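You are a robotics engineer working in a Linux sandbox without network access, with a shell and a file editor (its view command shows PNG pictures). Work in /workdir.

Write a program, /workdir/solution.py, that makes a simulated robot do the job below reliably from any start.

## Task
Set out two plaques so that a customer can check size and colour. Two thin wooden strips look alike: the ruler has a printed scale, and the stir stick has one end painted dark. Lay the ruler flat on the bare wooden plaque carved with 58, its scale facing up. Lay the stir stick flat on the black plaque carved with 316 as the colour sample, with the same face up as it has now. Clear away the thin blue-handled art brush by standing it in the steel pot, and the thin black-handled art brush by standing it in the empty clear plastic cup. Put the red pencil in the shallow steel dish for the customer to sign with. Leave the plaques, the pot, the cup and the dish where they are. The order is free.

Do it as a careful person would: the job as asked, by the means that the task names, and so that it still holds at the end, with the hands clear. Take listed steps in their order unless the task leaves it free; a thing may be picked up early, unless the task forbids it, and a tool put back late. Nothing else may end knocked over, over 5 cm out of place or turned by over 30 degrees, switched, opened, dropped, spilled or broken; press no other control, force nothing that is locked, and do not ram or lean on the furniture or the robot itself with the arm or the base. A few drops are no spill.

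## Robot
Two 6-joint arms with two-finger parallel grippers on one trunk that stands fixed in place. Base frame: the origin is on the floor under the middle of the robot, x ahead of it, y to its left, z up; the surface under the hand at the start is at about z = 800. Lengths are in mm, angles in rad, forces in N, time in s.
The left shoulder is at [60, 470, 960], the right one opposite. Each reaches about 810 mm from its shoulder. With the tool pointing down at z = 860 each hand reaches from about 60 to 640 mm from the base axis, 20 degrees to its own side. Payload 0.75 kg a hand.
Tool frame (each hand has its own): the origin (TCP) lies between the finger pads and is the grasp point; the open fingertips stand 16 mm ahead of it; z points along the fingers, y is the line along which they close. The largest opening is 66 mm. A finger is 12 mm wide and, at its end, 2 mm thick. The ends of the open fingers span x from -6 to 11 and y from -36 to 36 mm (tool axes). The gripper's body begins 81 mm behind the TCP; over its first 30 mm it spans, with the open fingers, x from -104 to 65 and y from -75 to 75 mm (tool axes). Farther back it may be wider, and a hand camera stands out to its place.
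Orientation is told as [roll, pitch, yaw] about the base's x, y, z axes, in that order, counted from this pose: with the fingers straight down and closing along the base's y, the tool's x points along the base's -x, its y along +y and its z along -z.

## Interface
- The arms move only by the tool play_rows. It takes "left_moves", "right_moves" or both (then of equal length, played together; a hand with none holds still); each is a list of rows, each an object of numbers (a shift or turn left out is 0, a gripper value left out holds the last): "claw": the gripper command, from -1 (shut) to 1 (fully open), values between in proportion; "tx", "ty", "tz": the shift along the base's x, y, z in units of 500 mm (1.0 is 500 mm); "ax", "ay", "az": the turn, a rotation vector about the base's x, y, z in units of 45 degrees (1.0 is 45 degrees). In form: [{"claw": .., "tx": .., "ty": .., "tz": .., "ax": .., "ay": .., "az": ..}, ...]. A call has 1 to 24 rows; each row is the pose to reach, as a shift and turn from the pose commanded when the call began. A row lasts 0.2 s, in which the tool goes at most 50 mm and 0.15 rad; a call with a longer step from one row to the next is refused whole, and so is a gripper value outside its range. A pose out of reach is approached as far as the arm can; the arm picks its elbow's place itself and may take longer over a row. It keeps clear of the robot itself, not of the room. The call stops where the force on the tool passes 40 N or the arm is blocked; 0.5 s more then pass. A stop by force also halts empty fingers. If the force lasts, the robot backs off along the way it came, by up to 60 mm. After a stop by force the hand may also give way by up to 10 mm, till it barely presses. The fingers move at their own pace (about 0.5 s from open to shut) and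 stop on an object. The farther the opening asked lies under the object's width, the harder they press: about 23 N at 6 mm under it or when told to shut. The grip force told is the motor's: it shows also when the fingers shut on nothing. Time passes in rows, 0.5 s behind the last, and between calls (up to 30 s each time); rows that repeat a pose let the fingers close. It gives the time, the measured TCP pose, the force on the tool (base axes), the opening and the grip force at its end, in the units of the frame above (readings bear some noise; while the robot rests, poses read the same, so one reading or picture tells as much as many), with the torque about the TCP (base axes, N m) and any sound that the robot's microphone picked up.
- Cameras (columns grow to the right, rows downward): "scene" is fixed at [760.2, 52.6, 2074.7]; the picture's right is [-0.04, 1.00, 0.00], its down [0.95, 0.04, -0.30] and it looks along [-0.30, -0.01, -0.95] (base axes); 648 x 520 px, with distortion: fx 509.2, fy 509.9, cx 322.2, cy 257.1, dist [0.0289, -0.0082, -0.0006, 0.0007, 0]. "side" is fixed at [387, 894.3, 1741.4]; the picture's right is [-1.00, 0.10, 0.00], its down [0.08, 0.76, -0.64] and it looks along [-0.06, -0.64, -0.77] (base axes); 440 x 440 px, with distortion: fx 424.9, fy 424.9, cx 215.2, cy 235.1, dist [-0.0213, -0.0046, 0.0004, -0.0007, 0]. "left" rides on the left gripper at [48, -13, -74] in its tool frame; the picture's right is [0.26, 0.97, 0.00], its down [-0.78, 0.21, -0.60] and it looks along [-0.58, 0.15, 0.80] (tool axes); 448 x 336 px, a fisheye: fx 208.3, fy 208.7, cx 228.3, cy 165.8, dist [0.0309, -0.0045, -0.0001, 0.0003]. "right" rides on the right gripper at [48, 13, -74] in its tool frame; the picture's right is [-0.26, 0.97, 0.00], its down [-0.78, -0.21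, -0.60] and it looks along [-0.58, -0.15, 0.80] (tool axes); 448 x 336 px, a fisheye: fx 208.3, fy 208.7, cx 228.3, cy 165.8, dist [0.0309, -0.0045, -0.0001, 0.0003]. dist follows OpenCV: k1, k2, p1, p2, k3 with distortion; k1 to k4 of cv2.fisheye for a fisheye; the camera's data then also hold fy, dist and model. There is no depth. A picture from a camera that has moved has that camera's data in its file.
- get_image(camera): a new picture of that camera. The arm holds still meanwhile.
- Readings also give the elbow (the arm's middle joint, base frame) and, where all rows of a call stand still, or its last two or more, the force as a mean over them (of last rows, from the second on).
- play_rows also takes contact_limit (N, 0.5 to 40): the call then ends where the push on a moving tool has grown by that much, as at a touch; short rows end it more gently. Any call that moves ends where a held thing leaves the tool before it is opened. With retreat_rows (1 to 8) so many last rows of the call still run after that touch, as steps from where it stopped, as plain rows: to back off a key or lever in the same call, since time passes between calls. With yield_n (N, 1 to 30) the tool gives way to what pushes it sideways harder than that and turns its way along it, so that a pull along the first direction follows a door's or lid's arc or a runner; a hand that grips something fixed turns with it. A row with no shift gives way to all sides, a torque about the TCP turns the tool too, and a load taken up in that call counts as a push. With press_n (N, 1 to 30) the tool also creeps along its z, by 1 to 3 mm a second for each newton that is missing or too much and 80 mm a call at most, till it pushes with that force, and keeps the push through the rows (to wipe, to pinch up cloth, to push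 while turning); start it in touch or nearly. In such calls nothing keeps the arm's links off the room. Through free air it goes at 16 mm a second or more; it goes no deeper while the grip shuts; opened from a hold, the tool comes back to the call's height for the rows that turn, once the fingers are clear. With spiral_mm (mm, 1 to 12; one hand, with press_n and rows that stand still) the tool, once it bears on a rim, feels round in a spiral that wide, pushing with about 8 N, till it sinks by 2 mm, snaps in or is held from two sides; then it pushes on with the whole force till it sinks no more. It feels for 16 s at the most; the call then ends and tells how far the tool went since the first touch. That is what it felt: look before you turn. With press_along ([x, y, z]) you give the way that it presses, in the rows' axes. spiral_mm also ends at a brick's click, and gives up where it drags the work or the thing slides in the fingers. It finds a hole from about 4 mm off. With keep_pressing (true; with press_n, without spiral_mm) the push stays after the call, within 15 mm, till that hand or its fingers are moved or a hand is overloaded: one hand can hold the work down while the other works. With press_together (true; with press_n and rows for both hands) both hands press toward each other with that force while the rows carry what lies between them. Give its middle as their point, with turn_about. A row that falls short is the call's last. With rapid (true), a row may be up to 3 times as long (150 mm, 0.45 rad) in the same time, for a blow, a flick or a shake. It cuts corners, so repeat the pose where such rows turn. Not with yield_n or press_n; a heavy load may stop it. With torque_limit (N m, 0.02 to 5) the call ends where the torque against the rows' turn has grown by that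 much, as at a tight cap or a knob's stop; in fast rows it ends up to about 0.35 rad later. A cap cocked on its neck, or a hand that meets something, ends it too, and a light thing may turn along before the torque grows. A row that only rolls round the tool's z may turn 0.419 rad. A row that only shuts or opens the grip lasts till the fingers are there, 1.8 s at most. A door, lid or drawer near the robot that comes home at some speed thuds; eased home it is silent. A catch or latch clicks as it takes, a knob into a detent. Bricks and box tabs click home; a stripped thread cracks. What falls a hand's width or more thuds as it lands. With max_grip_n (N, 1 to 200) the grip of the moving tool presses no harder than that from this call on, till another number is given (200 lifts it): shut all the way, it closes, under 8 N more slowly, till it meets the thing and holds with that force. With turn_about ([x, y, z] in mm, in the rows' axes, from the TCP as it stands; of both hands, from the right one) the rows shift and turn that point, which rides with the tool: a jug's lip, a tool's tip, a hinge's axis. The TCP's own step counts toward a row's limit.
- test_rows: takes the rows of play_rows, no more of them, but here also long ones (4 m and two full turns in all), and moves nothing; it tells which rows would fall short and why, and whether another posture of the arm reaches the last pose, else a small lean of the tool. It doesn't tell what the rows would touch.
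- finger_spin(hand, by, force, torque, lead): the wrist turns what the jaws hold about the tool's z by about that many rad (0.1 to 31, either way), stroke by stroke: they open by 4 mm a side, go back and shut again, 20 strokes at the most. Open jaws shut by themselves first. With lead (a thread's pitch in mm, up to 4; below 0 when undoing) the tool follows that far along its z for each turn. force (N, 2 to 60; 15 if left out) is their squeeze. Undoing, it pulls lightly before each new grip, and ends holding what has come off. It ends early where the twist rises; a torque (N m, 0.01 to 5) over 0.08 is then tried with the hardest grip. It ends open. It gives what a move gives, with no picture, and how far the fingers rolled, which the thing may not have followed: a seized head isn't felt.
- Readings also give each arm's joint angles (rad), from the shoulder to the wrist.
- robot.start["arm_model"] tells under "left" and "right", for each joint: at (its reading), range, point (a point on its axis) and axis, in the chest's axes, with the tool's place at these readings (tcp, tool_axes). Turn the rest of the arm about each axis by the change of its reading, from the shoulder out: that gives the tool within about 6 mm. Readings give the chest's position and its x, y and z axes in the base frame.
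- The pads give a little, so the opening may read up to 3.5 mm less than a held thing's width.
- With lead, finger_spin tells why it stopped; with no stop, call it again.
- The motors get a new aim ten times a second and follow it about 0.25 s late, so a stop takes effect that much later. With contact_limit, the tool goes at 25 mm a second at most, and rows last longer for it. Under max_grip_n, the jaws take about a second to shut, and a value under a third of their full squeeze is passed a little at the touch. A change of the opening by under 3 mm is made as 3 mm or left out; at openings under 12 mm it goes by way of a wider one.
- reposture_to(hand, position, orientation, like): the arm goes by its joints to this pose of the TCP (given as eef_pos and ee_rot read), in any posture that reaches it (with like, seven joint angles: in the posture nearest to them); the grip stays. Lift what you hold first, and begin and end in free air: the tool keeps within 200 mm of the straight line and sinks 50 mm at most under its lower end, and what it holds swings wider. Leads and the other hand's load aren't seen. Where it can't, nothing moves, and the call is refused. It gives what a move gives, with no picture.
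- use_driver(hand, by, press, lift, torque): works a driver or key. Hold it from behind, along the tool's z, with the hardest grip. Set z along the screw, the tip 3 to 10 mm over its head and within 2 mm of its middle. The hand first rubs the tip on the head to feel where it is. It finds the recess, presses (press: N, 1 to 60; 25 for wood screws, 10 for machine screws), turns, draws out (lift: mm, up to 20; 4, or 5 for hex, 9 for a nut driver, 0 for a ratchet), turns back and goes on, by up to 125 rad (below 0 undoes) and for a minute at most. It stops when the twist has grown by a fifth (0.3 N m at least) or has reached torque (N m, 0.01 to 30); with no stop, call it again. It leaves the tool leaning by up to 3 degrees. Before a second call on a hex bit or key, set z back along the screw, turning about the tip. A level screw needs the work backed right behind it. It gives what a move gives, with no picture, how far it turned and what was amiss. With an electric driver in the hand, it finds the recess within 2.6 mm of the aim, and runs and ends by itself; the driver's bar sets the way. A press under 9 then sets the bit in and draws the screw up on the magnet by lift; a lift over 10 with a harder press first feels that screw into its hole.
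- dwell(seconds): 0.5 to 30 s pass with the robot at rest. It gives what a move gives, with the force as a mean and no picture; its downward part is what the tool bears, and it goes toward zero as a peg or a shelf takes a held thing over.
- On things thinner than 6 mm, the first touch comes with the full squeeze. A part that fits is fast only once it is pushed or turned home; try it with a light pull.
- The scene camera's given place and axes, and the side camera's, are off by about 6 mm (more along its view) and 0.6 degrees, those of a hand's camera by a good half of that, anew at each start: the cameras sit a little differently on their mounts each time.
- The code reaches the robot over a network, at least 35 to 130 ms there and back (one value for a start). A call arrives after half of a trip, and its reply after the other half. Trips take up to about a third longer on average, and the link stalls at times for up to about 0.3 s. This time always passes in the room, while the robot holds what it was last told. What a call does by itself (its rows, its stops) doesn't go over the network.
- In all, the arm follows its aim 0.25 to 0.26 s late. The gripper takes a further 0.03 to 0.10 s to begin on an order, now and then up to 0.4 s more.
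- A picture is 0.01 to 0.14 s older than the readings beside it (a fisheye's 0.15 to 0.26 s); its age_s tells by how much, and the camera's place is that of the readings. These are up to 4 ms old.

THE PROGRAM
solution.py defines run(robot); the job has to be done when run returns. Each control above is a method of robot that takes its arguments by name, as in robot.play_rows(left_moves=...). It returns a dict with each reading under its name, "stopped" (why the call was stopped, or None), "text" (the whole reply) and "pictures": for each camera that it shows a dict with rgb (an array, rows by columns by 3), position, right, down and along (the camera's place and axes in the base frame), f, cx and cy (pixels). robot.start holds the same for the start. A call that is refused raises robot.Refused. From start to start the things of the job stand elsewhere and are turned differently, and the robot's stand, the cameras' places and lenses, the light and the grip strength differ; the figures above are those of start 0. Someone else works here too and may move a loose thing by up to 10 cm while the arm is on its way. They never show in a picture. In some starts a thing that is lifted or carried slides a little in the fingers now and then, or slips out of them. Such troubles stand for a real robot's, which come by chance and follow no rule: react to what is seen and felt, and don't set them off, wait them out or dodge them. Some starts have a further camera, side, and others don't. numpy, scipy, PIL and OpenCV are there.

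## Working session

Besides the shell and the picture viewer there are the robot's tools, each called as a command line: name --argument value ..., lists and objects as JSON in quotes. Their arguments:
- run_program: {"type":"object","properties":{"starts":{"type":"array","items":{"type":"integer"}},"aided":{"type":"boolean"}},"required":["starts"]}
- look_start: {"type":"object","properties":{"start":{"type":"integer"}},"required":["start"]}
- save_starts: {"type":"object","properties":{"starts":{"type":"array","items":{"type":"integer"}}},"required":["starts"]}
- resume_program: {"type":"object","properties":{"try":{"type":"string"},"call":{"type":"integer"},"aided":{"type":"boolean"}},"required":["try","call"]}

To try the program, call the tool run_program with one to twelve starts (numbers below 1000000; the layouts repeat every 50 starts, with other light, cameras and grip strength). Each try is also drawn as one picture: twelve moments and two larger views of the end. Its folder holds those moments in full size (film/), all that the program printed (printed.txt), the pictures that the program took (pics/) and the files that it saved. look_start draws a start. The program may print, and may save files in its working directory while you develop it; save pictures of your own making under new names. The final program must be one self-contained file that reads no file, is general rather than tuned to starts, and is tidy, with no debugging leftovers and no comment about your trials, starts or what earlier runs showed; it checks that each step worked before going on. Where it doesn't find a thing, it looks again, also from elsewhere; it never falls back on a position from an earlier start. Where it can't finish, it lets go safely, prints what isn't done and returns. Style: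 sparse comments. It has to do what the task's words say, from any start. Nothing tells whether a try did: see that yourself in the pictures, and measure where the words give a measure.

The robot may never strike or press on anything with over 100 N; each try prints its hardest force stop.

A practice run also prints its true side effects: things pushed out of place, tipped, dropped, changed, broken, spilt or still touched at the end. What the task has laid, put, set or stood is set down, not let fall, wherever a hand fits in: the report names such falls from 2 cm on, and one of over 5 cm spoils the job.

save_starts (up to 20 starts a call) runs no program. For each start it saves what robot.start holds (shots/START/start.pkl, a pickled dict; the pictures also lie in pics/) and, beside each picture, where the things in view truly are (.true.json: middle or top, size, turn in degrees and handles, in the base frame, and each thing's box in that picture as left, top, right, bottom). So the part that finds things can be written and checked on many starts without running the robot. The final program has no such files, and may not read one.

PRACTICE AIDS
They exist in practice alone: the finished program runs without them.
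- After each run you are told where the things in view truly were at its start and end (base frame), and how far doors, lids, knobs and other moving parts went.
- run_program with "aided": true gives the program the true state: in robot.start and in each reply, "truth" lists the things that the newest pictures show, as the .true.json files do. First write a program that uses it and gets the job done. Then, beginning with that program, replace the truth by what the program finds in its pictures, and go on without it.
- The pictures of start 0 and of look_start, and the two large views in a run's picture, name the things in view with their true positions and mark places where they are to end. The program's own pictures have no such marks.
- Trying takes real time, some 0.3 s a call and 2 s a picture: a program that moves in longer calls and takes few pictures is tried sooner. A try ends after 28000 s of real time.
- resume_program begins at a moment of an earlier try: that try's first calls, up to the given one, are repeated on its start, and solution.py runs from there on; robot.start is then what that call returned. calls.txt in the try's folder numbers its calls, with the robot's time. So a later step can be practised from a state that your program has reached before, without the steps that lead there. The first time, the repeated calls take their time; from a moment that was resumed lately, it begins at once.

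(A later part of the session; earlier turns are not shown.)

```bash
cd /workdir; cat src/a_geometry.py src/b_things.py
```

```text
"""Lays the ruler and the stir stick on their plaques, stands the brushes and puts the pencil in the dish.

The scene camera finds the things. The hand cameras follow their edges, which also tells where the
hands truly are, and every grasp and release is steered by that. Lengths in mm, angles in rad.
"""
import collections
import copy
import dataclasses
import functools
import itertools

import cv2
import numpy as np
from scipy import ndimage, optimize
from scipy.spatial.transform import Rotation

TABLE = 800.0
UP = np.array([0.0, 0.0, 1.0])
DOWN = np.diag([-1.0, 1.0, -1.0])
SIDE = {"left": -1, "right": 1}


# ---------------------------------------------------------------- geometry

def rot(vector):
    return Rotation.from_rotvec(vector).as_matrix()


def turn_of(matrix):
    return Rotation.from_matrix(np.array(matrix)).as_rotvec()


def rot_about(axis, angle):
    i, j = (axis + 1) % 3, (axis + 2) % 3
    R = np.zeros(np.shape(angle) + (3, 3))
    R[..., axis, axis] = 1
    R[..., i, i] = R[..., j, j] = np.cos(angle)
    R[..., j, i], R[..., i, j] = np.sin(angle), -np.sin(angle)
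    return R


rot_x, rot_y, rot_z = (functools.partial(rot_about, axis) for axis in range(3))


def norm(vector):
    return np.linalg.norm(vector, axis=-1)


def unit(vector):
    return vector / np.maximum(norm(vector), 1e-9)[..., None]


def dots(a, b):
    return (a * b).sum(-1)


def ramp(value, low, high):
    return np.clip((value - float(low)) / float(high - low), 0, 1)


def vectors(*parts):
    return np.stack(np.broadcast_arrays(*parts), -1).astype(float)


def combinations(*choices):
    return np.array(list(itertools.product(*choices)), float).T


class Pose:
    """A place and three axes, the columns of R; or an array of such poses."""

    def __init__(self, p, R):
        self.p = np.asarray(p, float)
        self.R = np.broadcast_to(R, self.p.shape + (3,))

    def __getitem__(self, index):
        return Pose(self.p[index], self.R[index])

    def __matmul__(self, inner):
        return Pose(self.p + dots(self.R, inner.p[..., None, :]), self.R @ inner.R)

    @property
    def yaw(self):
        return np.arctan2(self.R[..., 1, 0], self.R[..., 0, 0])

    def inverse(self):
        back = np.swapaxes(self.R, -1, -2)
        return Pose(-dots(back, self.p[..., None, :]), back)

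    def place(self, points):
        return np.asarray(points) @ np.swapaxes(self.R, -1, -2) + (self.p if self.p.ndim == 1 else self.p[..., None, :])

    def local(self, points):
        return (np.asarray(points) - self.p) @ self.R

    def shifted(self, shift):
        return Pose(self.p + shift, self.R)

    def twisted(self, twist):
        return Pose(self.p + twist[:3], rot(twist[3:]) @ self.R)

    def twist_to(self, end):
        return np.r_[end.p - self.p, turn_of(end.R @ self.R.T)]


class View:
    """A picture with its lens and the camera's pose."""

    def __init__(self, picture):
        self.rgb = picture["rgb"].astype(np.float32)
        self.pose = Pose(picture["position"], Rotation.from_matrix(
            np.column_stack([picture["right"], picture["down"], picture["along"]])).as_matrix())
        self.focal = np.array([picture["f"], picture.get("fy", picture["f"])])
        self.middle = np.array([picture["cx"], picture["cy"]])
        self.dist = np.r_[picture.get("dist", []), np.zeros(5)]
        self.fisheye = picture.get("model") == "fisheye"

    def at(self, pose):
        view = copy.copy(self)
        view.pose = pose
        return view

    def project(self, points):
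        x, y, z = np.moveaxis(self.pose.local(points), -1, 0)
        k = self.dist
        if self.fisheye:
            r = np.maximum(np.hypot(x, y), 1e-9)
            angle = np.minimum(np.arctan2(r, z), 1.7)
            scale = angle * np.polyval([k[3], k[2], k[1], k[0], 1], angle ** 2) / r
            u, v = x * scale, y * scale
        else:
            a, b = (np.clip(c / np.maximum(z, 1), -1.5, 1.5) for c in (x, y))
            r2 = a * a + b * b
            scale = np.polyval([k[4], k[1], k[0], 1], r2)
            u = a * scale + 2 * k[2] * a * b + k[3] * (r2 + 2 * a * a)
            v = b * scale + k[2] * (r2 + 2 * b * b) + 2 * k[3] * a * b
        return np.stack([u, v], -1) * self.focal + self.middle

    def shows(self, pixels, margin=4):
        size = np.array(self.rgb.shape[1::-1])
        inside = ((pixels > margin) & (pixels < size - 1 - margin)).all(-1)
        if self.fisheye:
            inside &= np.linalg.norm(pixels - self.middle, axis=-1) < size[0] / 2 - margin
        return inside

    def colours(self, pixels):
        flat = pixels.reshape(len(pixels), -1, 2).astype(np.float32)
        colours = cv2.remap(self.rgb, flat[..., 0], flat[..., 1], cv2.INTER_LINEAR, borderMode=cv2.BORDER_REPLICATE)
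        return colours.reshape(*pixels.shape[:-1], 3)

    def changes(self, earlier, points):
        """From 0 to 1, how much each point looks unlike it did in an earlier picture of the same camera."""
        difference = copy.copy(self)
        difference.rgb = cv2.GaussianBlur(self.rgb - earlier.rgb, (0, 0), 0.8)
        grain = np.median(norm(difference.rgb))
        return ramp(norm(difference.colours(self.project(points))), 2 * grain + 4, 3 * grain + 9)


# ---------------------------------------------------------------- the arms' kinematics and shape

UPPER_ARM, FOREARM, HAND, BEND = 305.9, 300.0, 199.7, 0.1974
LOWEST, HIGHEST = np.array([[-2.0, -1.5, 0.62, -2.0, 0.4, -2.8], [2.0, 1.12, 2.95, 2.0, 2.08, 2.8]])
FINGERTIP = np.array([3.7, 0, 16.3])


def other(hand):
    return "left" if hand == "right" else "right"


def shoulder(hand):
    return np.array([60.0, -470.0 * SIDE[hand], 960.0])


def skeleton(hand, joints):
    """The elbow, the wrist and the tool's pose."""
    q, side = np.moveaxis(joints, -1, 0), SIDE[hand]
    fore = rot_z(side * q[0]) @ rot_y(q[1] + q[2])
    elbow = shoulder(hand) + UPPER_ARM * (rot_z(side * q[0]) @ rot_y(q[1] + BEND))[..., 2]
    wrist = elbow + FOREARM * fore[..., 2]
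    R = fore @ rot_z(side * q[3]) @ rot_y(q[4]) @ rot_z(side * q[5])
    return elbow, wrist, Pose(wrist + HAND * R[..., 2], R)


def tool_at(hand, joints):
    return skeleton(hand, joints)[2]


def joints_for(hand, tool):
    """The joint angles for a tool pose; the arm is stretched out toward one that is too far."""
    wrist, side = tool.p - HAND * tool.R[..., 2] - shoulder(hand), SIDE[hand]
    bend = np.arccos(np.clip((dots(wrist, wrist) - UPPER_ARM ** 2 - FOREARM ** 2) / (2 * UPPER_ARM * FOREARM), -1, 1))
    lean = np.arctan2(norm(wrist[..., :2]), wrist[..., 2]) - np.arctan2(FOREARM * np.sin(bend), UPPER_ARM + FOREARM * np.cos(bend))
    heading = np.arctan2(wrist[..., 1], wrist[..., 0])
    M = rot_y(-lean - bend) @ rot_z(-heading) @ tool.R
    return vectors(side * heading, lean - BEND, bend + BEND, side * np.arctan2(M[..., 1, 2], M[..., 0, 2]),
                   np.arccos(np.clip(M[..., 2, 2], -1, 1)), side * np.arctan2(M[..., 2, 1], -M[..., 2, 0]))


def strain(joints):
    """What a posture costs; infinite outside the range in which the arm works well."""
    beyond = np.maximum(np.stack([(1.15 - joints[..., 2]) / 0.25, (0.8 - joints[..., 4]) / 0.25,
                                  (np.abs(joints[..., 5]) - 2.4) / 0.3, np.abs(joints[..., 3]) / 1.5]), 0)
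    return np.where(((joints > LOWEST) & (joints < HIGHEST)).all(-1), (beyond ** 2).sum(0), np.inf)


def gripper_balls(opening):
    """Balls (x, y, z, radius) that cover the gripper, in the tool frame."""
    finger = np.array([[0, 1.4, 15, 1.4], [3.7, 1.4, 15, 1.4], [7.4, 1.4, 15, 1.4], [-1, 3, 8, 3], [7, 3, 8, 3],
                       [-2.5, 5, -2, 5], [7, 5, -2, 5], [-4, 8, -15, 8], [7, 8, -15, 8], [-5, 14, -32, 14],
                       [8, 14, -32, 14], [-8, 20, -58, 21], [8, 20, -58, 21], [8, 38, -58, 20]]) + [0, opening / 2, 0, 0]
    body = [[0, y, -100, 27] for y in (-54, -27, 0, 27, 54)] + [
        [45, -14, -88, 24], [45, 14, -88, 24], [42, 0, -122, 28], [-50, 0, -116, 30], [-80, -10, -106, 28],
        [-80, 10, -106, 28], [0, 0, -130, 42], [0, 0, -165, 42]]
    return np.vstack([finger, finger * [1, -1, 1, 1], body])


def arm_balls(hand, joints, opening):
    """The middles and radii of balls that cover the gripper and the forearm."""
    elbow, wrist, tool = skeleton(hand, joints)
    balls = gripper_balls(opening)
    fore = wrist[..., None, :] + np.linspace(0, 1, 9)[:, None] * (elbow - wrist)[..., None, :]
    return np.concatenate([tool.place(balls[:, :3]), fore], -2), np.r_[balls[:, 3], [42] * 9]


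def first_hit(eye, rays, middles, radii):
    """How far each ray runs before it meets one of the balls."""
    along = rays @ (middles - eye).T
    hit = (dots(middles - eye, middles - eye) - along ** 2 < radii ** 2) & (along > 0)
    return np.where(hit, along, np.inf).min(1)


# ---------------------------------------------------------------- the things and their outlines

# Colour mixes in which a thing is darker than the table.
WARM, COLD, GREY = np.array([-0.6, 0, 1]), np.array([1, 0, -0.4]), np.full(3, 0.25)
FLAT = Pose(TABLE * UP, np.eye(3))


class Edges:
    """Points on an outline, with its direction, the way out of the thing and the mix that shows it.

    An edge is a SIDE or an END against the table, a MARK within the thing, FAINT or against ANY ground.
    """

    FIELDS = ("point", "along", "out", "mix", "kind")
    SIDE, END, MARK, FAINT, ANY = range(5)

    def __init__(self, point, along, out, mix, kind=SIDE):
        count = len(point)
        self.point, self.along, self.out, self.mix = (np.broadcast_to(v, (count, 3)) for v in (point, along, out, mix))
        self.kind = np.broadcast_to(kind, count).copy()

    def __getitem__(self, chosen):
        return Edges(*(getattr(self, field)[chosen] for field in self.FIELDS))

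    @staticmethod
    def join(parts):
        return Edges(*(np.concatenate([getattr(part, field) for part in parts]) for field in Edges.FIELDS))


class Thing:
    """Its x is its long axis and its origin is at its foot; seat is its height and tilt where it lies."""

    faint = False

    def __init__(self, name):
        self.name = name
        self.pose = None
        self.seat = FLAT
        self.settled = False


class Slab(Thing):
    def __init__(self, name, length, width, height, jagged=0):
        super().__init__(name)
        self.length, self.width, self.height, self.jagged = length, width, height, jagged

    def edges(self, view):
        eye, x, y = view.pose.p, self.pose.R[:, 0], self.pose.R[:, 1]
        sides = [(x, y, self.length - 2 * self.jagged, self.width, Edges.SIDE)]
        if not self.jagged:
            sides.append((y, x, self.width, self.length, Edges.END))
        parts = []
        for (along, across, length, width, kind), sign in itertools.product(sides, (-1, 1)):
            middle = self.pose.p + sign * across * width / 2
            if (eye - middle) @ across * sign < 0:
                middle = middle + self.height * self.pose.R[:, 2]
            spots = np.linspace(5 - length / 2, length / 2 - 5, int(length / 6))
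            parts.append(Edges(middle + np.outer(spots, along), along, sign * across, WARM, kind))
        return Edges.join(parts)

    def distance(self, points):
        half = np.array([self.length, self.width, self.height]) / 2
        beyond = np.abs(self.pose.local(points) - half * UP) - half
        return norm(np.maximum(beyond, 0)) + np.minimum(beyond.max(-1), 0)

    def crossing(self, eye, rays):
        eye, rays = self.pose.local(eye), rays @ self.pose.R
        reach = (np.linspace(0, self.height, 3) - eye[2]) / np.minimum(rays[:, 2:], -0.01)
        spots = np.abs(eye[:2] + reach[..., None] * rays[:, None, :2])
        return np.where((spots < np.array([self.length, self.width]) / 2 + 1.5).all(-1), reach, np.inf).min(1)

    def balls(self):
        x, y = combinations(np.linspace(-0.5, 0.5, 21) * (self.length - 4), np.array([-0.5, 0.5]) * (self.width - 4))
        return vectors(x, y, self.height / 2), np.full(len(x), self.height / 2)

    def holds(self, thing):
        return self.spans(self.pose.local(thing.pose.place(thing.balls()[0])))

    def spans(self, points):
        return (np.abs(points[..., :2]) < [self.length / 2 - 8, self.width / 2 - 2]).all((-1, -2))

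    def resting_poses(self, thing):
        """The ways, in its own frame, in which a strip can lie wholly on this plaque."""
        x, y, yaw = combinations(np.linspace(-40, 40, 9), np.linspace(-48, 48, 25), np.radians(np.linspace(-16, 16, 17)))
        poses = Pose(vectors(x, y, self.height), rot_z(yaw))
        return poses[self.spans(poses.place(thing.balls()[0]))]


class Rod(Thing):
    """profile: (place, radius) pairs; plain: spans of even colour; rings: (place, way out) where one ends."""

    def __init__(self, name, profile, plain, rings):
        super().__init__(name)
        self.spots, self.radii = np.array(profile, float).T
        self.plain, self.rings = plain, rings
        self.length = self.spots[-1] - self.spots[0]
        self.width = self.height = 2 * self.radii.max()

    def radius(self, spot):
        return np.interp(spot, self.spots, self.radii)

    def axis(self, spots):
        return self.pose.place(np.outer(spots, [1, 0, 0]) + UP * self.height / 2)

    def edges(self, view):
        eye, x, parts = view.pose.p, self.pose.R[:, 0], []
        for start, end, mix in self.plain:
            spots = np.linspace(start, end, max(7, int((end - start) / 6)))
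            middle = self.axis(spots)
            across = unit(np.cross(x, middle - eye))
            blur = 1.3 * norm(middle - eye) / view.focal[0]
            radius = (self.radius(spots) ** 4 + blur ** 4) ** 0.25
            for out in (across, -across):
                parts.append(Edges(middle + out * radius[:, None], x, out, mix))
        for spot, sign, mix in self.rings:
            middle = self.axis([spot])[0]
            across = unit(np.cross(x, middle - eye))
            points = middle + np.outer([-0.35, 0, 0.35], across) * self.radius(spot) + np.cross(x, across) * self.radius(spot) * 0.85
            parts.append(Edges(points, across * 0.2, sign * x, mix, Edges.END if spot == self.spots[0] else Edges.MARK))
        return Edges.join(parts)

    def distance(self, points):
        local = self.pose.local(points) - UP * self.height / 2
        spot = np.clip(local[..., 0], self.spots[0], self.spots[-1])
        local[..., 0] -= spot
        return norm(local) - self.radius(spot)

    def crossing(self, eye, rays):
        spots = np.arange(self.spots[0], self.spots[-1], 3.0)
        return first_hit(eye, rays, self.axis(spots), self.radius(spots) + 2)

    def balls(self):
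        spots = np.linspace(self.spots[0], self.spots[-1], 21)
        return vectors(spots, 0, self.height / 2), self.radius(spots)


class Vessel(Thing):
    def __init__(self, name, foot, rim, height, clear=False):
        super().__init__(name)
        self.foot, self.rim, self.height, self.faint = foot, rim, height, clear
        self.length = self.width = 2 * rim

    def edges(self, view):
        parts = []
        for radius, height in [(self.rim, self.height)] + [(self.foot, 0)] * self.faint:
            angles = np.linspace(0, 2 * np.pi, int(radius * 1.1), endpoint=False)
            out = np.column_stack([np.cos(angles), np.sin(angles), 0 * angles])
            ring = Edges(self.pose.p + radius * out + height * UP, np.cross(UP, out), out, GREY, Edges.FAINT if self.faint else Edges.SIDE)
            parts.append(ring[unit(view.pose.p - ring.point)[:, 2] > 0.35])
        return Edges.join(parts)

    def distance(self, points):
        local = np.asarray(points) - self.pose.p
        beside = vectors(norm(local[..., :2]) - self.foot, local[..., 2])
        wall = np.array([self.rim - self.foot, self.height])
        return norm(beside - np.clip(beside @ wall / (wall @ wall), 0, 1)[..., None] * wall)

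    def crossing(self, eye, rays):
        shares = np.linspace(0, 1, 12)
        reach = (TABLE + self.height * shares - eye[2]) / np.minimum(rays[:, 2:], -0.01)
        radial = norm(eye[:2] + reach[..., None] * rays[:, None, :2] - self.pose.p[:2])
        return np.where((radial < self.foot + (self.rim - self.foot) * shares + 1.5) & (reach > 0), reach, np.inf).min(1)

    def holds(self, thing):
        return norm(thing.pose.place(thing.balls()[0])[:, :2] - self.pose.p[:2]).min() < self.foot - 5

    def resting_poses(self, thing):
        """The ways, in its own frame, in which a rod can lean on this vessel's rim."""
        heading, skew, inset = combinations(np.radians(np.arange(0, 360, 2)), np.linspace(-0.6, 0.6, 9), (3, 14, 28))
        foot = rot_z(heading + skew)[..., 0] * (inset - self.foot)[:, None] + 4 * UP
        way = unit(rot_z(heading) @ np.array([self.rim - 4, 0, self.height + 3]) - foot)
        R = rot_z(np.arctan2(way[:, 1], way[:, 0])) @ rot_y(-np.arcsin(way[:, 2]))
        return Pose(foot + R @ np.array([thing.length / 2, 0, -thing.height / 2]), R)


class Border(Thing):
    """An edge of the table, which lies on its +y side."""

    height = 0
    length = 0

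    def edges(self, view):
        spots = np.arange(-self.length / 2, self.length / 2, 9.0)
        edges = Edges(self.pose.place(np.outer(spots, [1, 0, 0])), self.pose.R[:, 0], self.pose.R[:, 1], GREY)
        return edges[np.full(len(spots), self.pose.local(view.pose.p)[1] > 0)]

    def crossing(self, eye, rays):
        reach = (TABLE - eye[2]) / np.minimum(rays[:, 2], -0.01)
        return np.where(self.pose.local(eye + reach[:, None] * rays)[:, 1] < 1.5, reach, np.inf)


def make_things():
    brush = [(-112, 1.1), (-82, 2.2), (-42, 3.2), (-2, 4.0), (23, 4.4), (38, 4.2), (51, 3.3), (82.5, 2.8), (90, 3.6), (100, 2.6), (112, 0.9)]
    pencil = [(-88.5, 3.5), (72.5, 3.5), (88.5, 0.6)]

    def art_brush(name, mix):
        return Rod(name, brush, [(-104, 48, mix), (86, 106, WARM)], [(-112, -1, mix), (51, 1, mix), (82.5, -1, WARM)])

    things = [
        Slab("ruler", 312, 34, 3), Slab("stir stick", 300, 27, 4),
        Slab("bare plaque", 399, 130, 19, jagged=32), Slab("black plaque", 399, 130, 19, jagged=32),
        art_brush("blue brush", COLD), art_brush("black brush", GREY),
        Rod("pencil", pencil, [(-58, 70, WARM)], [(-64, -1, WARM), (72.5, 1, WARM)]),
        Vessel("pot", 40, 40, 105), Vessel("cup", 35, 46.5, 85, clear=True), Vessel("dish", 64, 74.5, 41),
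        Border("near edge"), Border("side edge")]
    return {thing.name: thing for thing in things}


def finger_edges(opening):
    """The outline of both fingertips as the hand's camera sees it, in the tool frame."""
    parts = []
    for sign in (-1, 1):
        corners = (np.array([[15, 15.55, -15], [8.6, 2.75, 16], [8.3, 0.2, 16.3], [-1.16, 0.2, 16.3], [-13.9, 3.6, -20]])
                   + [0, opening / 2, 0]) * [1, sign, 1]
        for start, end, count, out in ((0, 1, 8, [1, sign, 0.5]), (2, 3, 4, [0, -sign, 0]), (3, 4, 8, [0, -sign, 0])):
            a, b = corners[start], corners[end]
            points = a + np.outer(np.linspace(0.15, 0.85, count), b - a)
            parts.append(Edges(points, unit(b - a), unit(np.array(out, float)), GREY))
    return Edges.join(parts)


def finger_mask(view, tool, opening):
    """Pixels that the fingers may cover."""
    mask = np.zeros(view.rgb.shape[:2], np.uint8)
    for sign in (-1, 1):
        hull = np.array([[8.6, 0, 16.3], [-1.2, 0, 16.3], [8.6, 3, 16], [15, 16, -15], [21, 28, -32], [27, 45, -45],
                         [24, 60, -70], [-14, 3, -20], [-26, 5, -55], [-30, 5, -80], [20, 0, -50], [0, 50, -90]])
        pixels = view.project(tool.place((hull + [0, opening / 2, 0]) * [1, sign, 1]))
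        cv2.fillConvexPoly(mask, cv2.convexHull(pixels.round().astype(np.int32)), 1)
    return cv2.dilate(mask, np.ones((9, 9), np.uint8)) > 0
```

```bash
cd /workdir; cat src/c_search.py src/e_plan.py
```

```text
# ---------------------------------------------------------------- finding the things from above

class TopView:
    """The table as seen straight from above, in colours relative to its own white."""

    CELL = 2.5
    XS, YS = np.arange(150, 880, CELL), np.arange(-800, 780, CELL)
    GRID = np.stack(np.meshgrid(XS, YS, indexing="ij"), -1)

    def __init__(self, view):
        self.view = view
        rgb, self.seen = self.level(TABLE + 3)
        self.white = self.fit_white(rgb)
        self.rgb = np.where(self.seen[..., None], rgb / self.white, 0.5).astype(np.float32)
        red, green, blue = np.moveaxis(self.rgb, -1, 0)
        self.bare = (self.rgb.min(-1) > 0.72) & (np.ptp(self.rgb, axis=-1) < 0.1)

    def points(self, height):
        return np.dstack([self.GRID, np.full(self.GRID.shape[:2], height)])

    def level(self, height):
        pixels = self.view.project(self.points(height))
        return self.view.colours(pixels), self.view.shows(pixels, 1)

    def fit_white(self, rgb):
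        x, y = np.moveaxis((self.GRID - self.GRID.mean((0, 1))) / 700, -1, 0)
        terms = np.stack([1 + 0 * x, x, y, x * x, x * y, y * y], -1)
        few, colours = terms[::4, ::4][self.seen[::4, ::4]], rgb[::4, ::4][self.seen[::4, ::4]]
        white = np.median(colours[colours.min(1) >= np.percentile(colours.min(1), 65)], 0)
        for tolerance in (0.2, 0.1, 0.06):
            table = (np.abs(colours / white - 1) < tolerance).all(1)
            factors = np.linalg.lstsq(few[table], colours[table], rcond=None)[0]
            white = few @ factors
        return np.maximum(terms @ factors, 20)

    def cell(self, points):
        index = np.round((np.asarray(points)[..., :2] - self.GRID[0, 0]) / self.CELL).astype(int)
        return tuple(np.moveaxis(np.clip(index, 0, np.array(self.seen.shape) - 1), -1, 0))

    def room(self, thing):
        """How far it is from each cell to anything but bare table and that thing."""
        own = thing.distance(self.points(TABLE)) < 10
        return ndimage.distance_transform_edt(ndimage.binary_closing(self.bare | own, np.ones((4, 4)))) * self.CELL

    def border(self, axis):
        """The line where the table begins along x (0) or y (1): its middle, direction and length."""
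        table = np.moveaxis(ndimage.binary_opening(self.bare, np.ones((9, 9))), axis, 0)
        grid, seen = np.moveaxis(self.GRID, axis, 0), np.moveaxis(self.seen, axis, 0)
        first, lines = table.argmax(0), np.arange(table.shape[1])
        real = (first > 2) & seen[np.maximum(first - 3, 0), lines]
        points = grid[first, lines][real]
        if len(points) < 60:
            return None
        best = np.zeros(len(points), bool)
        for a, b in np.random.default_rng(0).choice(len(points), (60, 2)):
            way = unit(points[b] - points[a])
            near = np.abs((points - points[a]) @ [-way[1], way[0]]) < 4
            if abs(way[1 - axis]) > 0.9 and near.sum() > best.sum():
                best = near
        if best.sum() < 60:
            return None
        way = np.linalg.svd(points[best] - points[best].mean(0), full_matrices=False)[2][0]
        way *= np.sign(-way[1] if axis == 0 else way[0])
        reach = np.percentile((points[best] - points[best].mean(0)) @ way, [2, 98])
        middle = points[best].mean(0) + way * reach.mean()
        return np.r_[middle, np.arctan2(way[1], way[0])], np.ptp(reach)

    def long_things(self, things, shown=None):
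        """The best (score, x, y, yaw) for plaques, strips and rods; cells that are not shown count as bare."""
        rgb = self.rgb if shown is None else (1 + shown[..., None] * (self.rgb - 1)).astype(np.float32)
        rows, columns = self.seen.shape
        best = {thing.name: (-np.inf,) for thing in things}
        eye = self.view.pose.p
        for degrees in np.arange(0, 180, 3.0) if things else ():
            c, s = np.cos(np.radians(degrees)), np.sin(np.radians(degrees))
            size = np.array([abs(c) * rows + abs(s) * columns, abs(s) * rows + abs(c) * columns]).astype(int)
            back = np.array([[s, c, 0], [c, -s, 0]])
            back[:, 2] = np.array([columns, rows]) / 2 - back[:, :2] @ size / 2
            turned = cv2.warpAffine(rgb, back, tuple(size.tolist()), flags=cv2.INTER_LINEAR | cv2.WARP_INVERSE_MAP,
                                    borderValue=(0.5, 0.5, 0.5))
            patterns = Patterns(turned, self.CELL)
            for thing in things:
                for half_turns, score in enumerate(patterns.scores(thing.name)):
                    _, top, _, spot = cv2.minMaxLoc(score)
                    yaw = np.radians(degrees + 180 * half_turns)
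                    if thing.pose and thing.name == "stir stick":
                        top += 0.04 * np.cos(yaw - thing.pose.yaw)
                    if top > best[thing.name][0]:
                        place = self.GRID[0, 0] + (back @ np.r_[spot, 1])[::-1] * self.CELL
                        place += (eye[:2] - place) * (0.7 * thing.height - 3) / (eye[2] - TABLE)
                        best[thing.name] = (top, *place, yaw)
        return best

    def vessel(self, vessel):
        """The best (score, x, y, yaw) for a round thing, from its rim and the shade inside it."""
        rgb = (self.level(TABLE + vessel.height)[0] / self.white).astype(np.float32)
        grey = cv2.GaussianBlur(rgb.mean(-1), (0, 0), 0.8)
        slope = [cv2.Sobel(grey, cv2.CV_32F, *order, scale=1 / 8) for order in ((0, 1), (1, 0))]
        full = 0.012 if vessel.faint else 0.05
        votes, angles = np.zeros_like(grey), np.linspace(0, 2 * np.pi, 48, endpoint=False)
        for c, s in zip(np.cos(angles).tolist(), np.sin(angles).tolist()):
            outward, around = slope[0] * c + slope[1] * s, np.abs(slope[1] * c - slope[0] * s)
            vote = ramp((np.abs(outward) if vessel.faint else outward) - 1.5 * around, 0, full)
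            votes += shift(vote, s * vessel.rim / self.CELL, c * vessel.rim / self.CELL) / len(angles)
        disc = cv2.getStructuringElement(cv2.MORPH_ELLIPSE, (int(1.8 * vessel.rim / self.CELL) | 1,) * 2).astype(np.float32)

        def inside(image):
            return cv2.filter2D(image, -1, disc / disc.sum())

        shade = inside(grey)
        if vessel.faint:
            spread = np.sqrt(np.maximum(inside(grey ** 2) - shade ** 2, 0))
            fits = ramp(shade, 0.6, 0.72) * ramp(shade, 1.0, 0.96) * ramp(spread, 0.17, 0.11)
        else:
            fits = ramp(shade, 0.95, 0.8) * ramp(shade, 0.12, 0.2)
        _, top, _, (column, row) = cv2.minMaxLoc(votes * fits * ramp(inside(np.ptp(rgb, axis=-1)), 0.16, 0.1))
        return top, self.XS[row], self.YS[column], 0.0


def shift(image, right, down):
    """The image as read so many pixels to the right and down."""
    matrix = np.array([[1, 0, right], [0, 1, down]], float)
    return cv2.warpAffine(image, matrix, image.shape[1::-1], flags=cv2.INTER_LINEAR | cv2.WARP_INVERSE_MAP,
                          borderMode=cv2.BORDER_REPLICATE)


class Patterns:
    """How well each long thing matches a top view, lying along its rows."""

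    def __init__(self, rgb, cell):
        self.cell = cell
        self.red, self.green, self.blue = cv2.split(rgb)

    def wood(self):
        return ramp((self.red - self.blue) / (self.red + 0.1), 0.07, 0.17) * ramp(self.red, 0.35, 0.55)

    def dark(self):
        return ramp(self.red, 0.7, 0.45)

    def warm_line(self):
        return self.line(self.red - self.blue, 0.11)

    def blue_line(self):
        return self.line(self.blue - self.red, 0.07)

    def box(self, image, start, end, width=0, aside=0):
        size = round(abs(end - start) / self.cell) | 1, round(width / self.cell) | 1
        mean = image if size == (1, 1) else cv2.blur(image, size)
        return np.roll(mean, (-round(aside / self.cell), -round((start + end) / 2 / self.cell)), (0, 1))

    def band(self, image, width, flank):
        return self.box(image, 0, 0, width) - (self.box(image, 0, 0, 0, flank) + self.box(image, 0, 0, 0, -flank)) / 2

    def line(self, image, full):
        flanks = np.maximum(self.box(image, 0, 0, 0, 8), self.box(image, 0, 0, 0, -8))
        return ramp(cv2.dilate(image, np.ones((2, 1))) - flanks, 0.2 * full, full)

    def two_parts(self, first, first_span, second, second_span, share):
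        return [share * self.box(first, *way * np.array(first_span)) + (1 - share) * self.box(second, *way * np.array(second_span))
                for way in (1, -1)]

    def scores(self, name):
        """One map, or one for each way round if the ends are unlike."""
        box = self.box
        if name == "ruler":
            beyond = np.maximum(self.wood, self.dark)
            ends = box(beyond, 160, 180, 27) + box(beyond, -180, -160, 27)
            return [box(self.band(self.wood, 27, 25), -156, 156) - 0.15 * ends]
        if name == "stir stick":
            return self.two_parts(self.band(self.wood, 20, 21), (-150, 62), self.band(self.dark, 20, 21), (68, 150), 0.6)
        if name == "bare plaque":
            ends = box(self.wood, 183, 225, 120) + box(self.wood, -225, -183, 120)
            return [box(self.band(self.wood, 120, 73), -183, 183) - 0.15 * ends]
        if name == "black plaque":
            solid = np.maximum(self.dark, self.wood)
            ends = np.minimum(box(self.dark, 125, 183, 120), box(self.dark, -183, -125, 120))
            digits = ramp(box(self.wood, -100, 100, 100), 0.05, 0.2)
            return [(box(self.band(solid, 120, 73), -183, 183) + ends + digits) / 3]
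        if name == "pencil":
            return self.two_parts(self.line(self.red - self.green, 0.09), (-64, 72), self.warm_line, (73, 83), 0.94)
        if name == "blue brush":
            handle = self.blue_line
        else:
            handle = self.line(1 - self.red, 0.3) * (1 - self.blue_line) * (1 - self.warm_line)
        return self.two_parts(handle, (-105, 51), self.warm_line, (84, 106), 0.75)


# ---------------------------------------------------------------- choosing grasps, places and ways

HOVER = 100.0
PARKED = {hand: Pose([105, -225 * side, 1100], rot_z(1.39 * side) @ DOWN) for hand, side in SIDE.items()}


class Setback(Exception):
    """A step did not work out, so the table has to be looked over again."""


@dataclasses.dataclass
class Plan:
    """grasp: the tool in the thing's frame; goal: the thing in the target's frame; entry: from there to the way in."""

    cost: float
    hand: str
    thing: Thing
    target: Thing
    grasp: Pose
    goal: Pose
    entry: np.ndarray
    drag: bool = False


def jaw_gap(thing):
    return thing.width + (16 if isinstance(thing, Slab) else 19)


def is_deep(target):
    return isinstance(target, Vessel) and target.height > target.rim


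def table_spot(pose):
    spot = Thing("table")
    spot.pose = pose
    return spot


def cheapest(plans):
    return min(filter(None, plans), key=lambda plan: plan.cost, default=None)


def grasps(thing, target):
    """Tool poses in the thing's frame, with the fingertips on the ground, and what each costs."""
    pitches = np.radians([-30, -20, -10, 0, 10, 20, 30])
    if isinstance(thing, Slab):
        spot, pitch, turn = combinations(np.arange(-120, 121, 15), pitches * 0.75, (0, np.pi))
        cost = (spot / 25) ** 2 + (pitch / 0.1) ** 2
    elif is_deep(target):
        spot, pitch, turn = combinations((25, 35, 45, 55, 65), pitches, (0, np.pi))
        cost = ((spot - 45) / 12) ** 2 + (pitch / 0.3) ** 2 + 4 * (turn == 0)
    else:
        spot, pitch, turn = combinations(np.arange(-50, 51, 12.5), pitches, (0, np.pi))
        cost = ((spot + 15 * np.cos(turn)) / 22) ** 2 + (pitch / 0.25) ** 2
    R = rot_z(turn) @ rot_y(pitch) @ DOWN
    return Pose(vectors(spot, 0, 4.9 * np.abs(np.sin(pitch))) - R @ FINGERTIP, R), cost


def goals(thing, target):
    """Poses in the target's frame at which to let the thing go, the ways in and what each costs."""
    if isinstance(target, Slab):
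        along, across, tilt, turn = combinations((-20, 0, 20), np.arange(-30, 31, 10), np.radians(np.arange(-21, 22, 7)), (0, np.pi))
        poses = Pose(vectors(along, across, target.height + 2.5 + (thing.width / 2 + 7) * np.abs(np.sin(tilt))), rot_x(tilt) @ rot_z(turn))
        return poses, vectors(0 * along, 0, 35), (along / 25) ** 2 + (across / 16) ** 2 + (tilt / 0.2) ** 2
    if not isinstance(target, Vessel):
        return Pose([[0, 0, 2]], np.eye(3)), vectors(0, 0, [35]), np.zeros(1)
    headings = np.linspace(0, 2 * np.pi, 24, endpoint=False)
    if is_deep(target):
        heading, turn = combinations(headings, [0])
        foot, depth = np.array([13 - target.foot, 0, 12]), target.height - 12
        slope = np.arctan2(depth, target.foot + target.rim - 30)
        entry = rot_z(heading) @ np.array([-0.7 * foot[0], 0, depth + 30])
    else:
        heading, turn = combinations(headings, (0, np.pi))
        foot = np.array([22 - target.foot, 0, 12])
        slope = np.arctan2(target.height - 3, target.foot + target.rim - 24)
        entry = vectors(0 * heading, 0, target.height + 15)
    leaning = Pose(rot_z(heading) @ foot, rot_z(heading) @ rot_y(-slope))
    return leaning @ Pose(vectors(thing.length / 2, 0 * turn, -thing.height / 2), rot_z(turn)), entry, 0 * heading


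def between(start, end, step):
    """Poses along the straight line, without the first."""
    twist = start.twist_to(end)
    count = int(norm(twist[:3]) / step) + 1
    return [start.twisted(twist * share) for share in np.arange(1, count + 1) / count]


def stack(poses):
    return Pose(np.stack([pose.p for pose in poses]), np.stack([pose.R for pose in poses]))


def sweep(hand, stops, shift, turn):
    """Joint angles from stop to stop, in steps that move the tool by no more than shift and turn."""
    steps = []
    for start, end in zip(stops, stops[1:]):
        tools = tool_at(hand, np.linspace(start, end, 13))
        turns = np.arccos(np.clip((dots(tools.R[1:], tools.R[:-1]).sum(-1) - 1) / 2, -1, 1))
        count = int(12 * max(norm(np.diff(tools.p, axis=0)).max() / shift, turns.max() / turn)) + 1
        steps += list(np.linspace(start, end, count + 1)[1:])
    return np.array(steps)


def raised(hand, tool, height):
    """The pose lifted to that height, and drawn in as far as the arm's reach asks."""
    wrist = tool.p + (height - tool.p[2]) * UP - HAND * tool.R[:, 2] - shoulder(hand)
    excess = max(0, norm(wrist[:2]) - np.sqrt(max(590 ** 2 - wrist[2] ** 2, 0)))
    return Pose(np.r_[tool.p[:2] - excess * unit(wrist[:2]), height], tool.R)


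def crowding(gap):
    return np.where(gap > 2.5, (np.maximum(16 - gap, 0) / 4) ** 2, np.inf)


class Planner:
    def __init__(self, world):
        self.world = world
        self.setbacks = collections.Counter()
        self.rng = np.random.default_rng(0)

    def gaps(self, points, ignore=()):
        """How far each point is from the things and from the robot's platform."""
        gaps = np.hypot(np.maximum(points[..., 0] - 175, 0), np.maximum(points[..., 2] - 835, 0))
        for thing in self.world.known():
            if thing not in ignore and not isinstance(thing, Border):
                gaps = np.minimum(gaps, thing.distance(points))
        return gaps

    def clearance(self, hand, joints, opening, thing=None, grip=None, touching=None):
        """The narrowest gap in each posture. The fingertips and their load may meet the table and what is in touching."""
        middles, radii = arm_balls(hand, joints, opening)
        big = radii > 10
        fine, fine_radii, bulk = middles[..., ~big, :], radii[~big], middles[..., big, :]
        if grip:
            load, load_radii = thing.balls()
            fine = np.concatenate([fine, (tool_at(hand, joints) @ grip).place(load)], -2)
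            fine_radii = np.r_[fine_radii, load_radii]
        fine_gaps = self.gaps(fine, (thing, touching))
        if touching is None:
            fine_gaps = np.minimum(fine_gaps, fine[..., 2] - TABLE)
        idle, idle_radii = self.world.arm(other(hand))
        bulk_gaps = np.minimum.reduce([
            self.gaps(bulk, [thing]), bulk[..., 2] - TABLE,
            np.hypot(np.maximum(norm(bulk[..., :2] - shoulder(hand)[:2]) - 65, 0), np.maximum(bulk[..., 2] - 990, 0)),
            (norm(bulk[..., None, :] - idle[idle_radii > 22]) - idle_radii[idle_radii > 22]).min(-1) - 15])
        return np.minimum((fine_gaps - fine_radii).min(-1), (bulk_gaps - radii[big]).min(-1) - 3)

    def bed(self, thing):
        """The plaque on which a thing lies flat, or else the thing itself."""
        plaques = [under for under in self.world.known() if getattr(under, "jagged", 0) and thing.pose.R[2, 2] > 0.995
                   and thing.pose.p[2] > TABLE + under.height - 3 and under.distance(thing.pose.p) < 10]
        return plaques[0] if plaques else thing

    def descent_cost(self, hand, thing, tools, opening):
        steps = tools[:, None].shifted(np.outer([0, 12, 30, 60, HOVER], UP))
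        joints = joints_for(hand, steps)
        gap = self.clearance(hand, joints, opening, thing, touching=self.bed(thing)).min(-1)
        tips = tools.place(FINGERTIP + np.outer([-0.5, 0.5], [0, opening, 0]))[..., 2].min(-1)
        possible = np.isfinite(strain(joints[:, 3])) & (tips > TABLE - 2)
        return crowding(gap) + strain(joints[:, 0]) + np.where(possible, 0, np.inf)

    def delivery_cost(self, hand, thing, target, tool, grip, entry):
        way_in = joints_for(hand, tool.shifted(np.outer(np.linspace(0, 1, 6), entry)))
        way_out = joints_for(hand, tool.shifted(np.outer([0, -25, -50], tool.R[:, 2])))
        gap = min(self.clearance(hand, way_in, thing.width, thing, grip, target).min(),
                  self.clearance(hand, way_out, jaw_gap(thing) + 10, thing, touching=target).min())
        return crowding(gap - 4) + 0.3 * strain(way_in).max() + 0.1 * strain(way_out).max()

    def deliveries(self, hand, thing, target, holds, costs):
        """The cheapest plan that takes one of these grasps on to the target."""
        poses, entries, goal_costs = goals(thing, target)
        tools = (target.pose @ poses)[None] @ holds[:, None]
        joints = joints_for(hand, tools)
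        swing = np.abs(joints - joints_for(hand, thing.pose @ holds)[:, None])[..., 3:].sum(-1)
        total = costs[:, None] + goal_costs + strain(joints) + 0.25 * swing
        best = None
        for index in np.argsort(total, axis=None)[:500]:
            i, j = np.unravel_index(index, total.shape)
            if total[i, j] >= (best.cost if best else np.inf):
                break
            cost = total[i, j] + self.delivery_cost(hand, thing, target, tools[i, j], holds[i].inverse(), target.pose.R @ entries[j])
            if cost < (best.cost if best else np.inf):
                best = Plan(cost, hand, thing, target, holds[i], poses[j], entries[j])
        return best

    def direct(self, thing, target):
        holds, costs = grasps(thing, target)
        costs += self.rng.uniform(0, 3, len(costs)) * max(self.setbacks[thing] - 1, 0)
        plans = []
        for hand in SIDE:
            usable = np.flatnonzero(np.isfinite(strain(joints_for(hand, thing.pose @ holds))))
            if len(usable):
                total = costs[usable] + self.descent_cost(hand, thing, thing.pose @ holds[usable], jaw_gap(thing))
                plans.append(self.deliveries(hand, thing, target, holds[usable], total))
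        return cheapest(plans)

    def onward(self, hand, target):
        """The plan for a thing that is already in the hand."""
        return self.deliveries(hand, self.world.held[hand], target, stack([self.world.grip(hand).inverse()]), np.zeros(1))

    def free_spots(self, thing, top):
        """Empty places on the table for the thing, each as a target, with the room around it."""
        x, y, yaw = combinations(np.arange(260, 521, 30), np.arange(-560, 561, 30), np.radians(np.arange(0, 360, 30)))
        poses = Pose(vectors(x, y, TABLE), rot_z(yaw))
        points = poses.place(thing.balls()[0][::2])
        room = np.minimum(self.gaps(points, [thing]), top.room(thing)[top.cell(points)]).min(-1)
        return poses[room > 14], room[room > 14]

    def set_down(self, hand, top, near):
        """The plan that lays the held thing on a free spot."""
        poses, room = self.free_spots(self.world.held[hand], top)
        order = np.argsort(norm(poses.p - near) / 100 + (np.maximum(50 - room, 0) / 12) ** 2)
        return next(filter(None, (self.onward(hand, table_spot(poses[index])) for index in order[:400])), None)

    def direct_from(self, pose, thing, target):
        start, thing.pose = thing.pose, pose
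        plan = self.direct(thing, target)
        thing.pose = start
        return plan

    def relay(self, thing, target, top):
        """The first leg of the cheapest way to the target by way of a free spot on the table."""
        poses, room = self.free_spots(thing, top)
        holds, costs = grasps(thing, target)
        nearest = min(SIDE, key=lambda hand: norm(shoulder(hand) - target.pose.p))
        first = min(SIDE, key=lambda hand: norm(shoulder(hand) - thing.pose.p))
        easiest = np.argsort(costs)[:4]
        rough = (strain(joints_for(nearest, poses[:, None] @ holds[easiest])) + costs[easiest]).min(-1)
        rough += (np.maximum(norm(poses.p - shoulder(first)) - 540, 0) / 25) ** 2 + (np.maximum(50 - room, 0) / 12) ** 2
        best = None
        for index in np.argsort(rough + norm(poses.p - thing.pose.p) / 300)[:25]:
            leg = self.direct(thing, table_spot(poses[index]))
            rest = leg and self.direct_from(poses[index], thing, target)
            if rest:
                leg.cost += rest.cost + (max(50 - room[index], 0) / 12) ** 2 + 10
                best = cheapest([best, leg])
                if best.cost < 20:
                    break
        return best

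    def drag(self, thing, target):
        """The plan that pulls a strip clear with the shut fingertips, where there is no room to grip it."""
        start, plans = Pose([*thing.pose.p[:2], TABLE], rot_z(thing.pose.yaw)), []
        turn, pitch = combinations((0, np.pi), (-0.2, 0, 0.2))
        R = start.R @ rot_z(turn) @ rot_y(pitch) @ DOWN
        tools = Pose(thing.pose.place(thing.height * UP) - R @ FINGERTIP, R)
        costs = {hand: self.descent_cost(hand, thing, tools, 0) + (pitch / 0.1) ** 2 for hand in SIDE}
        hand = min(SIDE, key=lambda hand: costs[hand].min())
        for x, y in combinations((-45, 0, 45), (-40, -22, 0, 22, 40)).T:
            end = start @ Pose([x, y, 0], np.eye(3))
            gaps = [self.gaps(pose.place(thing.balls()[0]), [thing]).min() for pose in [start] + between(start, end, 10)]
            rest = min(gaps) > min(gaps[0] - 1, 4) and end.p[0] > 265 and self.direct_from(end, thing, target)
            if rest and np.isfinite(costs[hand].min()):
                press = thing.pose.inverse() @ tools[costs[hand].argmin()]
                cost = costs[hand].min() + rest.cost + np.hypot(x, y) / 15 + 25
                plans.append(Plan(cost, hand, thing, target, press, end, end.p - start.p, drag=True))
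        return cheapest(plans)

    def plan(self, thing, target, top):
        plan = self.direct(thing, target)
        if not plan or plan.cost > 18:
            plan = cheapest([plan, self.relay(thing, target, top)])
        if not plan and isinstance(thing, Slab):
            plan = self.drag(thing, target)
        return plan

    def route(self, hand, end, opening):
        """Tool poses that lead to the end through free air, as low as is safe."""
        world = self.world
        start, thing = world.tool(hand), world.held[hand]
        best, lowest = None, np.inf
        for rise in (None, 0, 25, 55, 90, 130, 180, 240, 300):
            stops = [end]
            if rise is not None:
                up, over = (raised(hand, pose, max(start.p[2], end.p[2]) + rise) for pose in (start, end))
                stops = between(start, up, 40) + [over] + between(over, end, 40)
            joints = sweep(hand, joints_for(hand, stack([start] + stops)), 14, 0.08)
            gaps = self.clearance(hand, joints, opening, thing, thing and world.grip(hand))
            cost = ((np.maximum(28 - gaps, 0) / 10) ** 4).sum() / 4 + (rise or 0) / 25 + 0.3 * (rise is not None)
            if cost < lowest and gaps.min() > min(3, gaps[0] - 2, gaps[-1] - 2) and joints[:, 4].min() > 0.15:
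                best, lowest = stops, cost
        if best is None:
            raise Setback("no free way")
        return best
```

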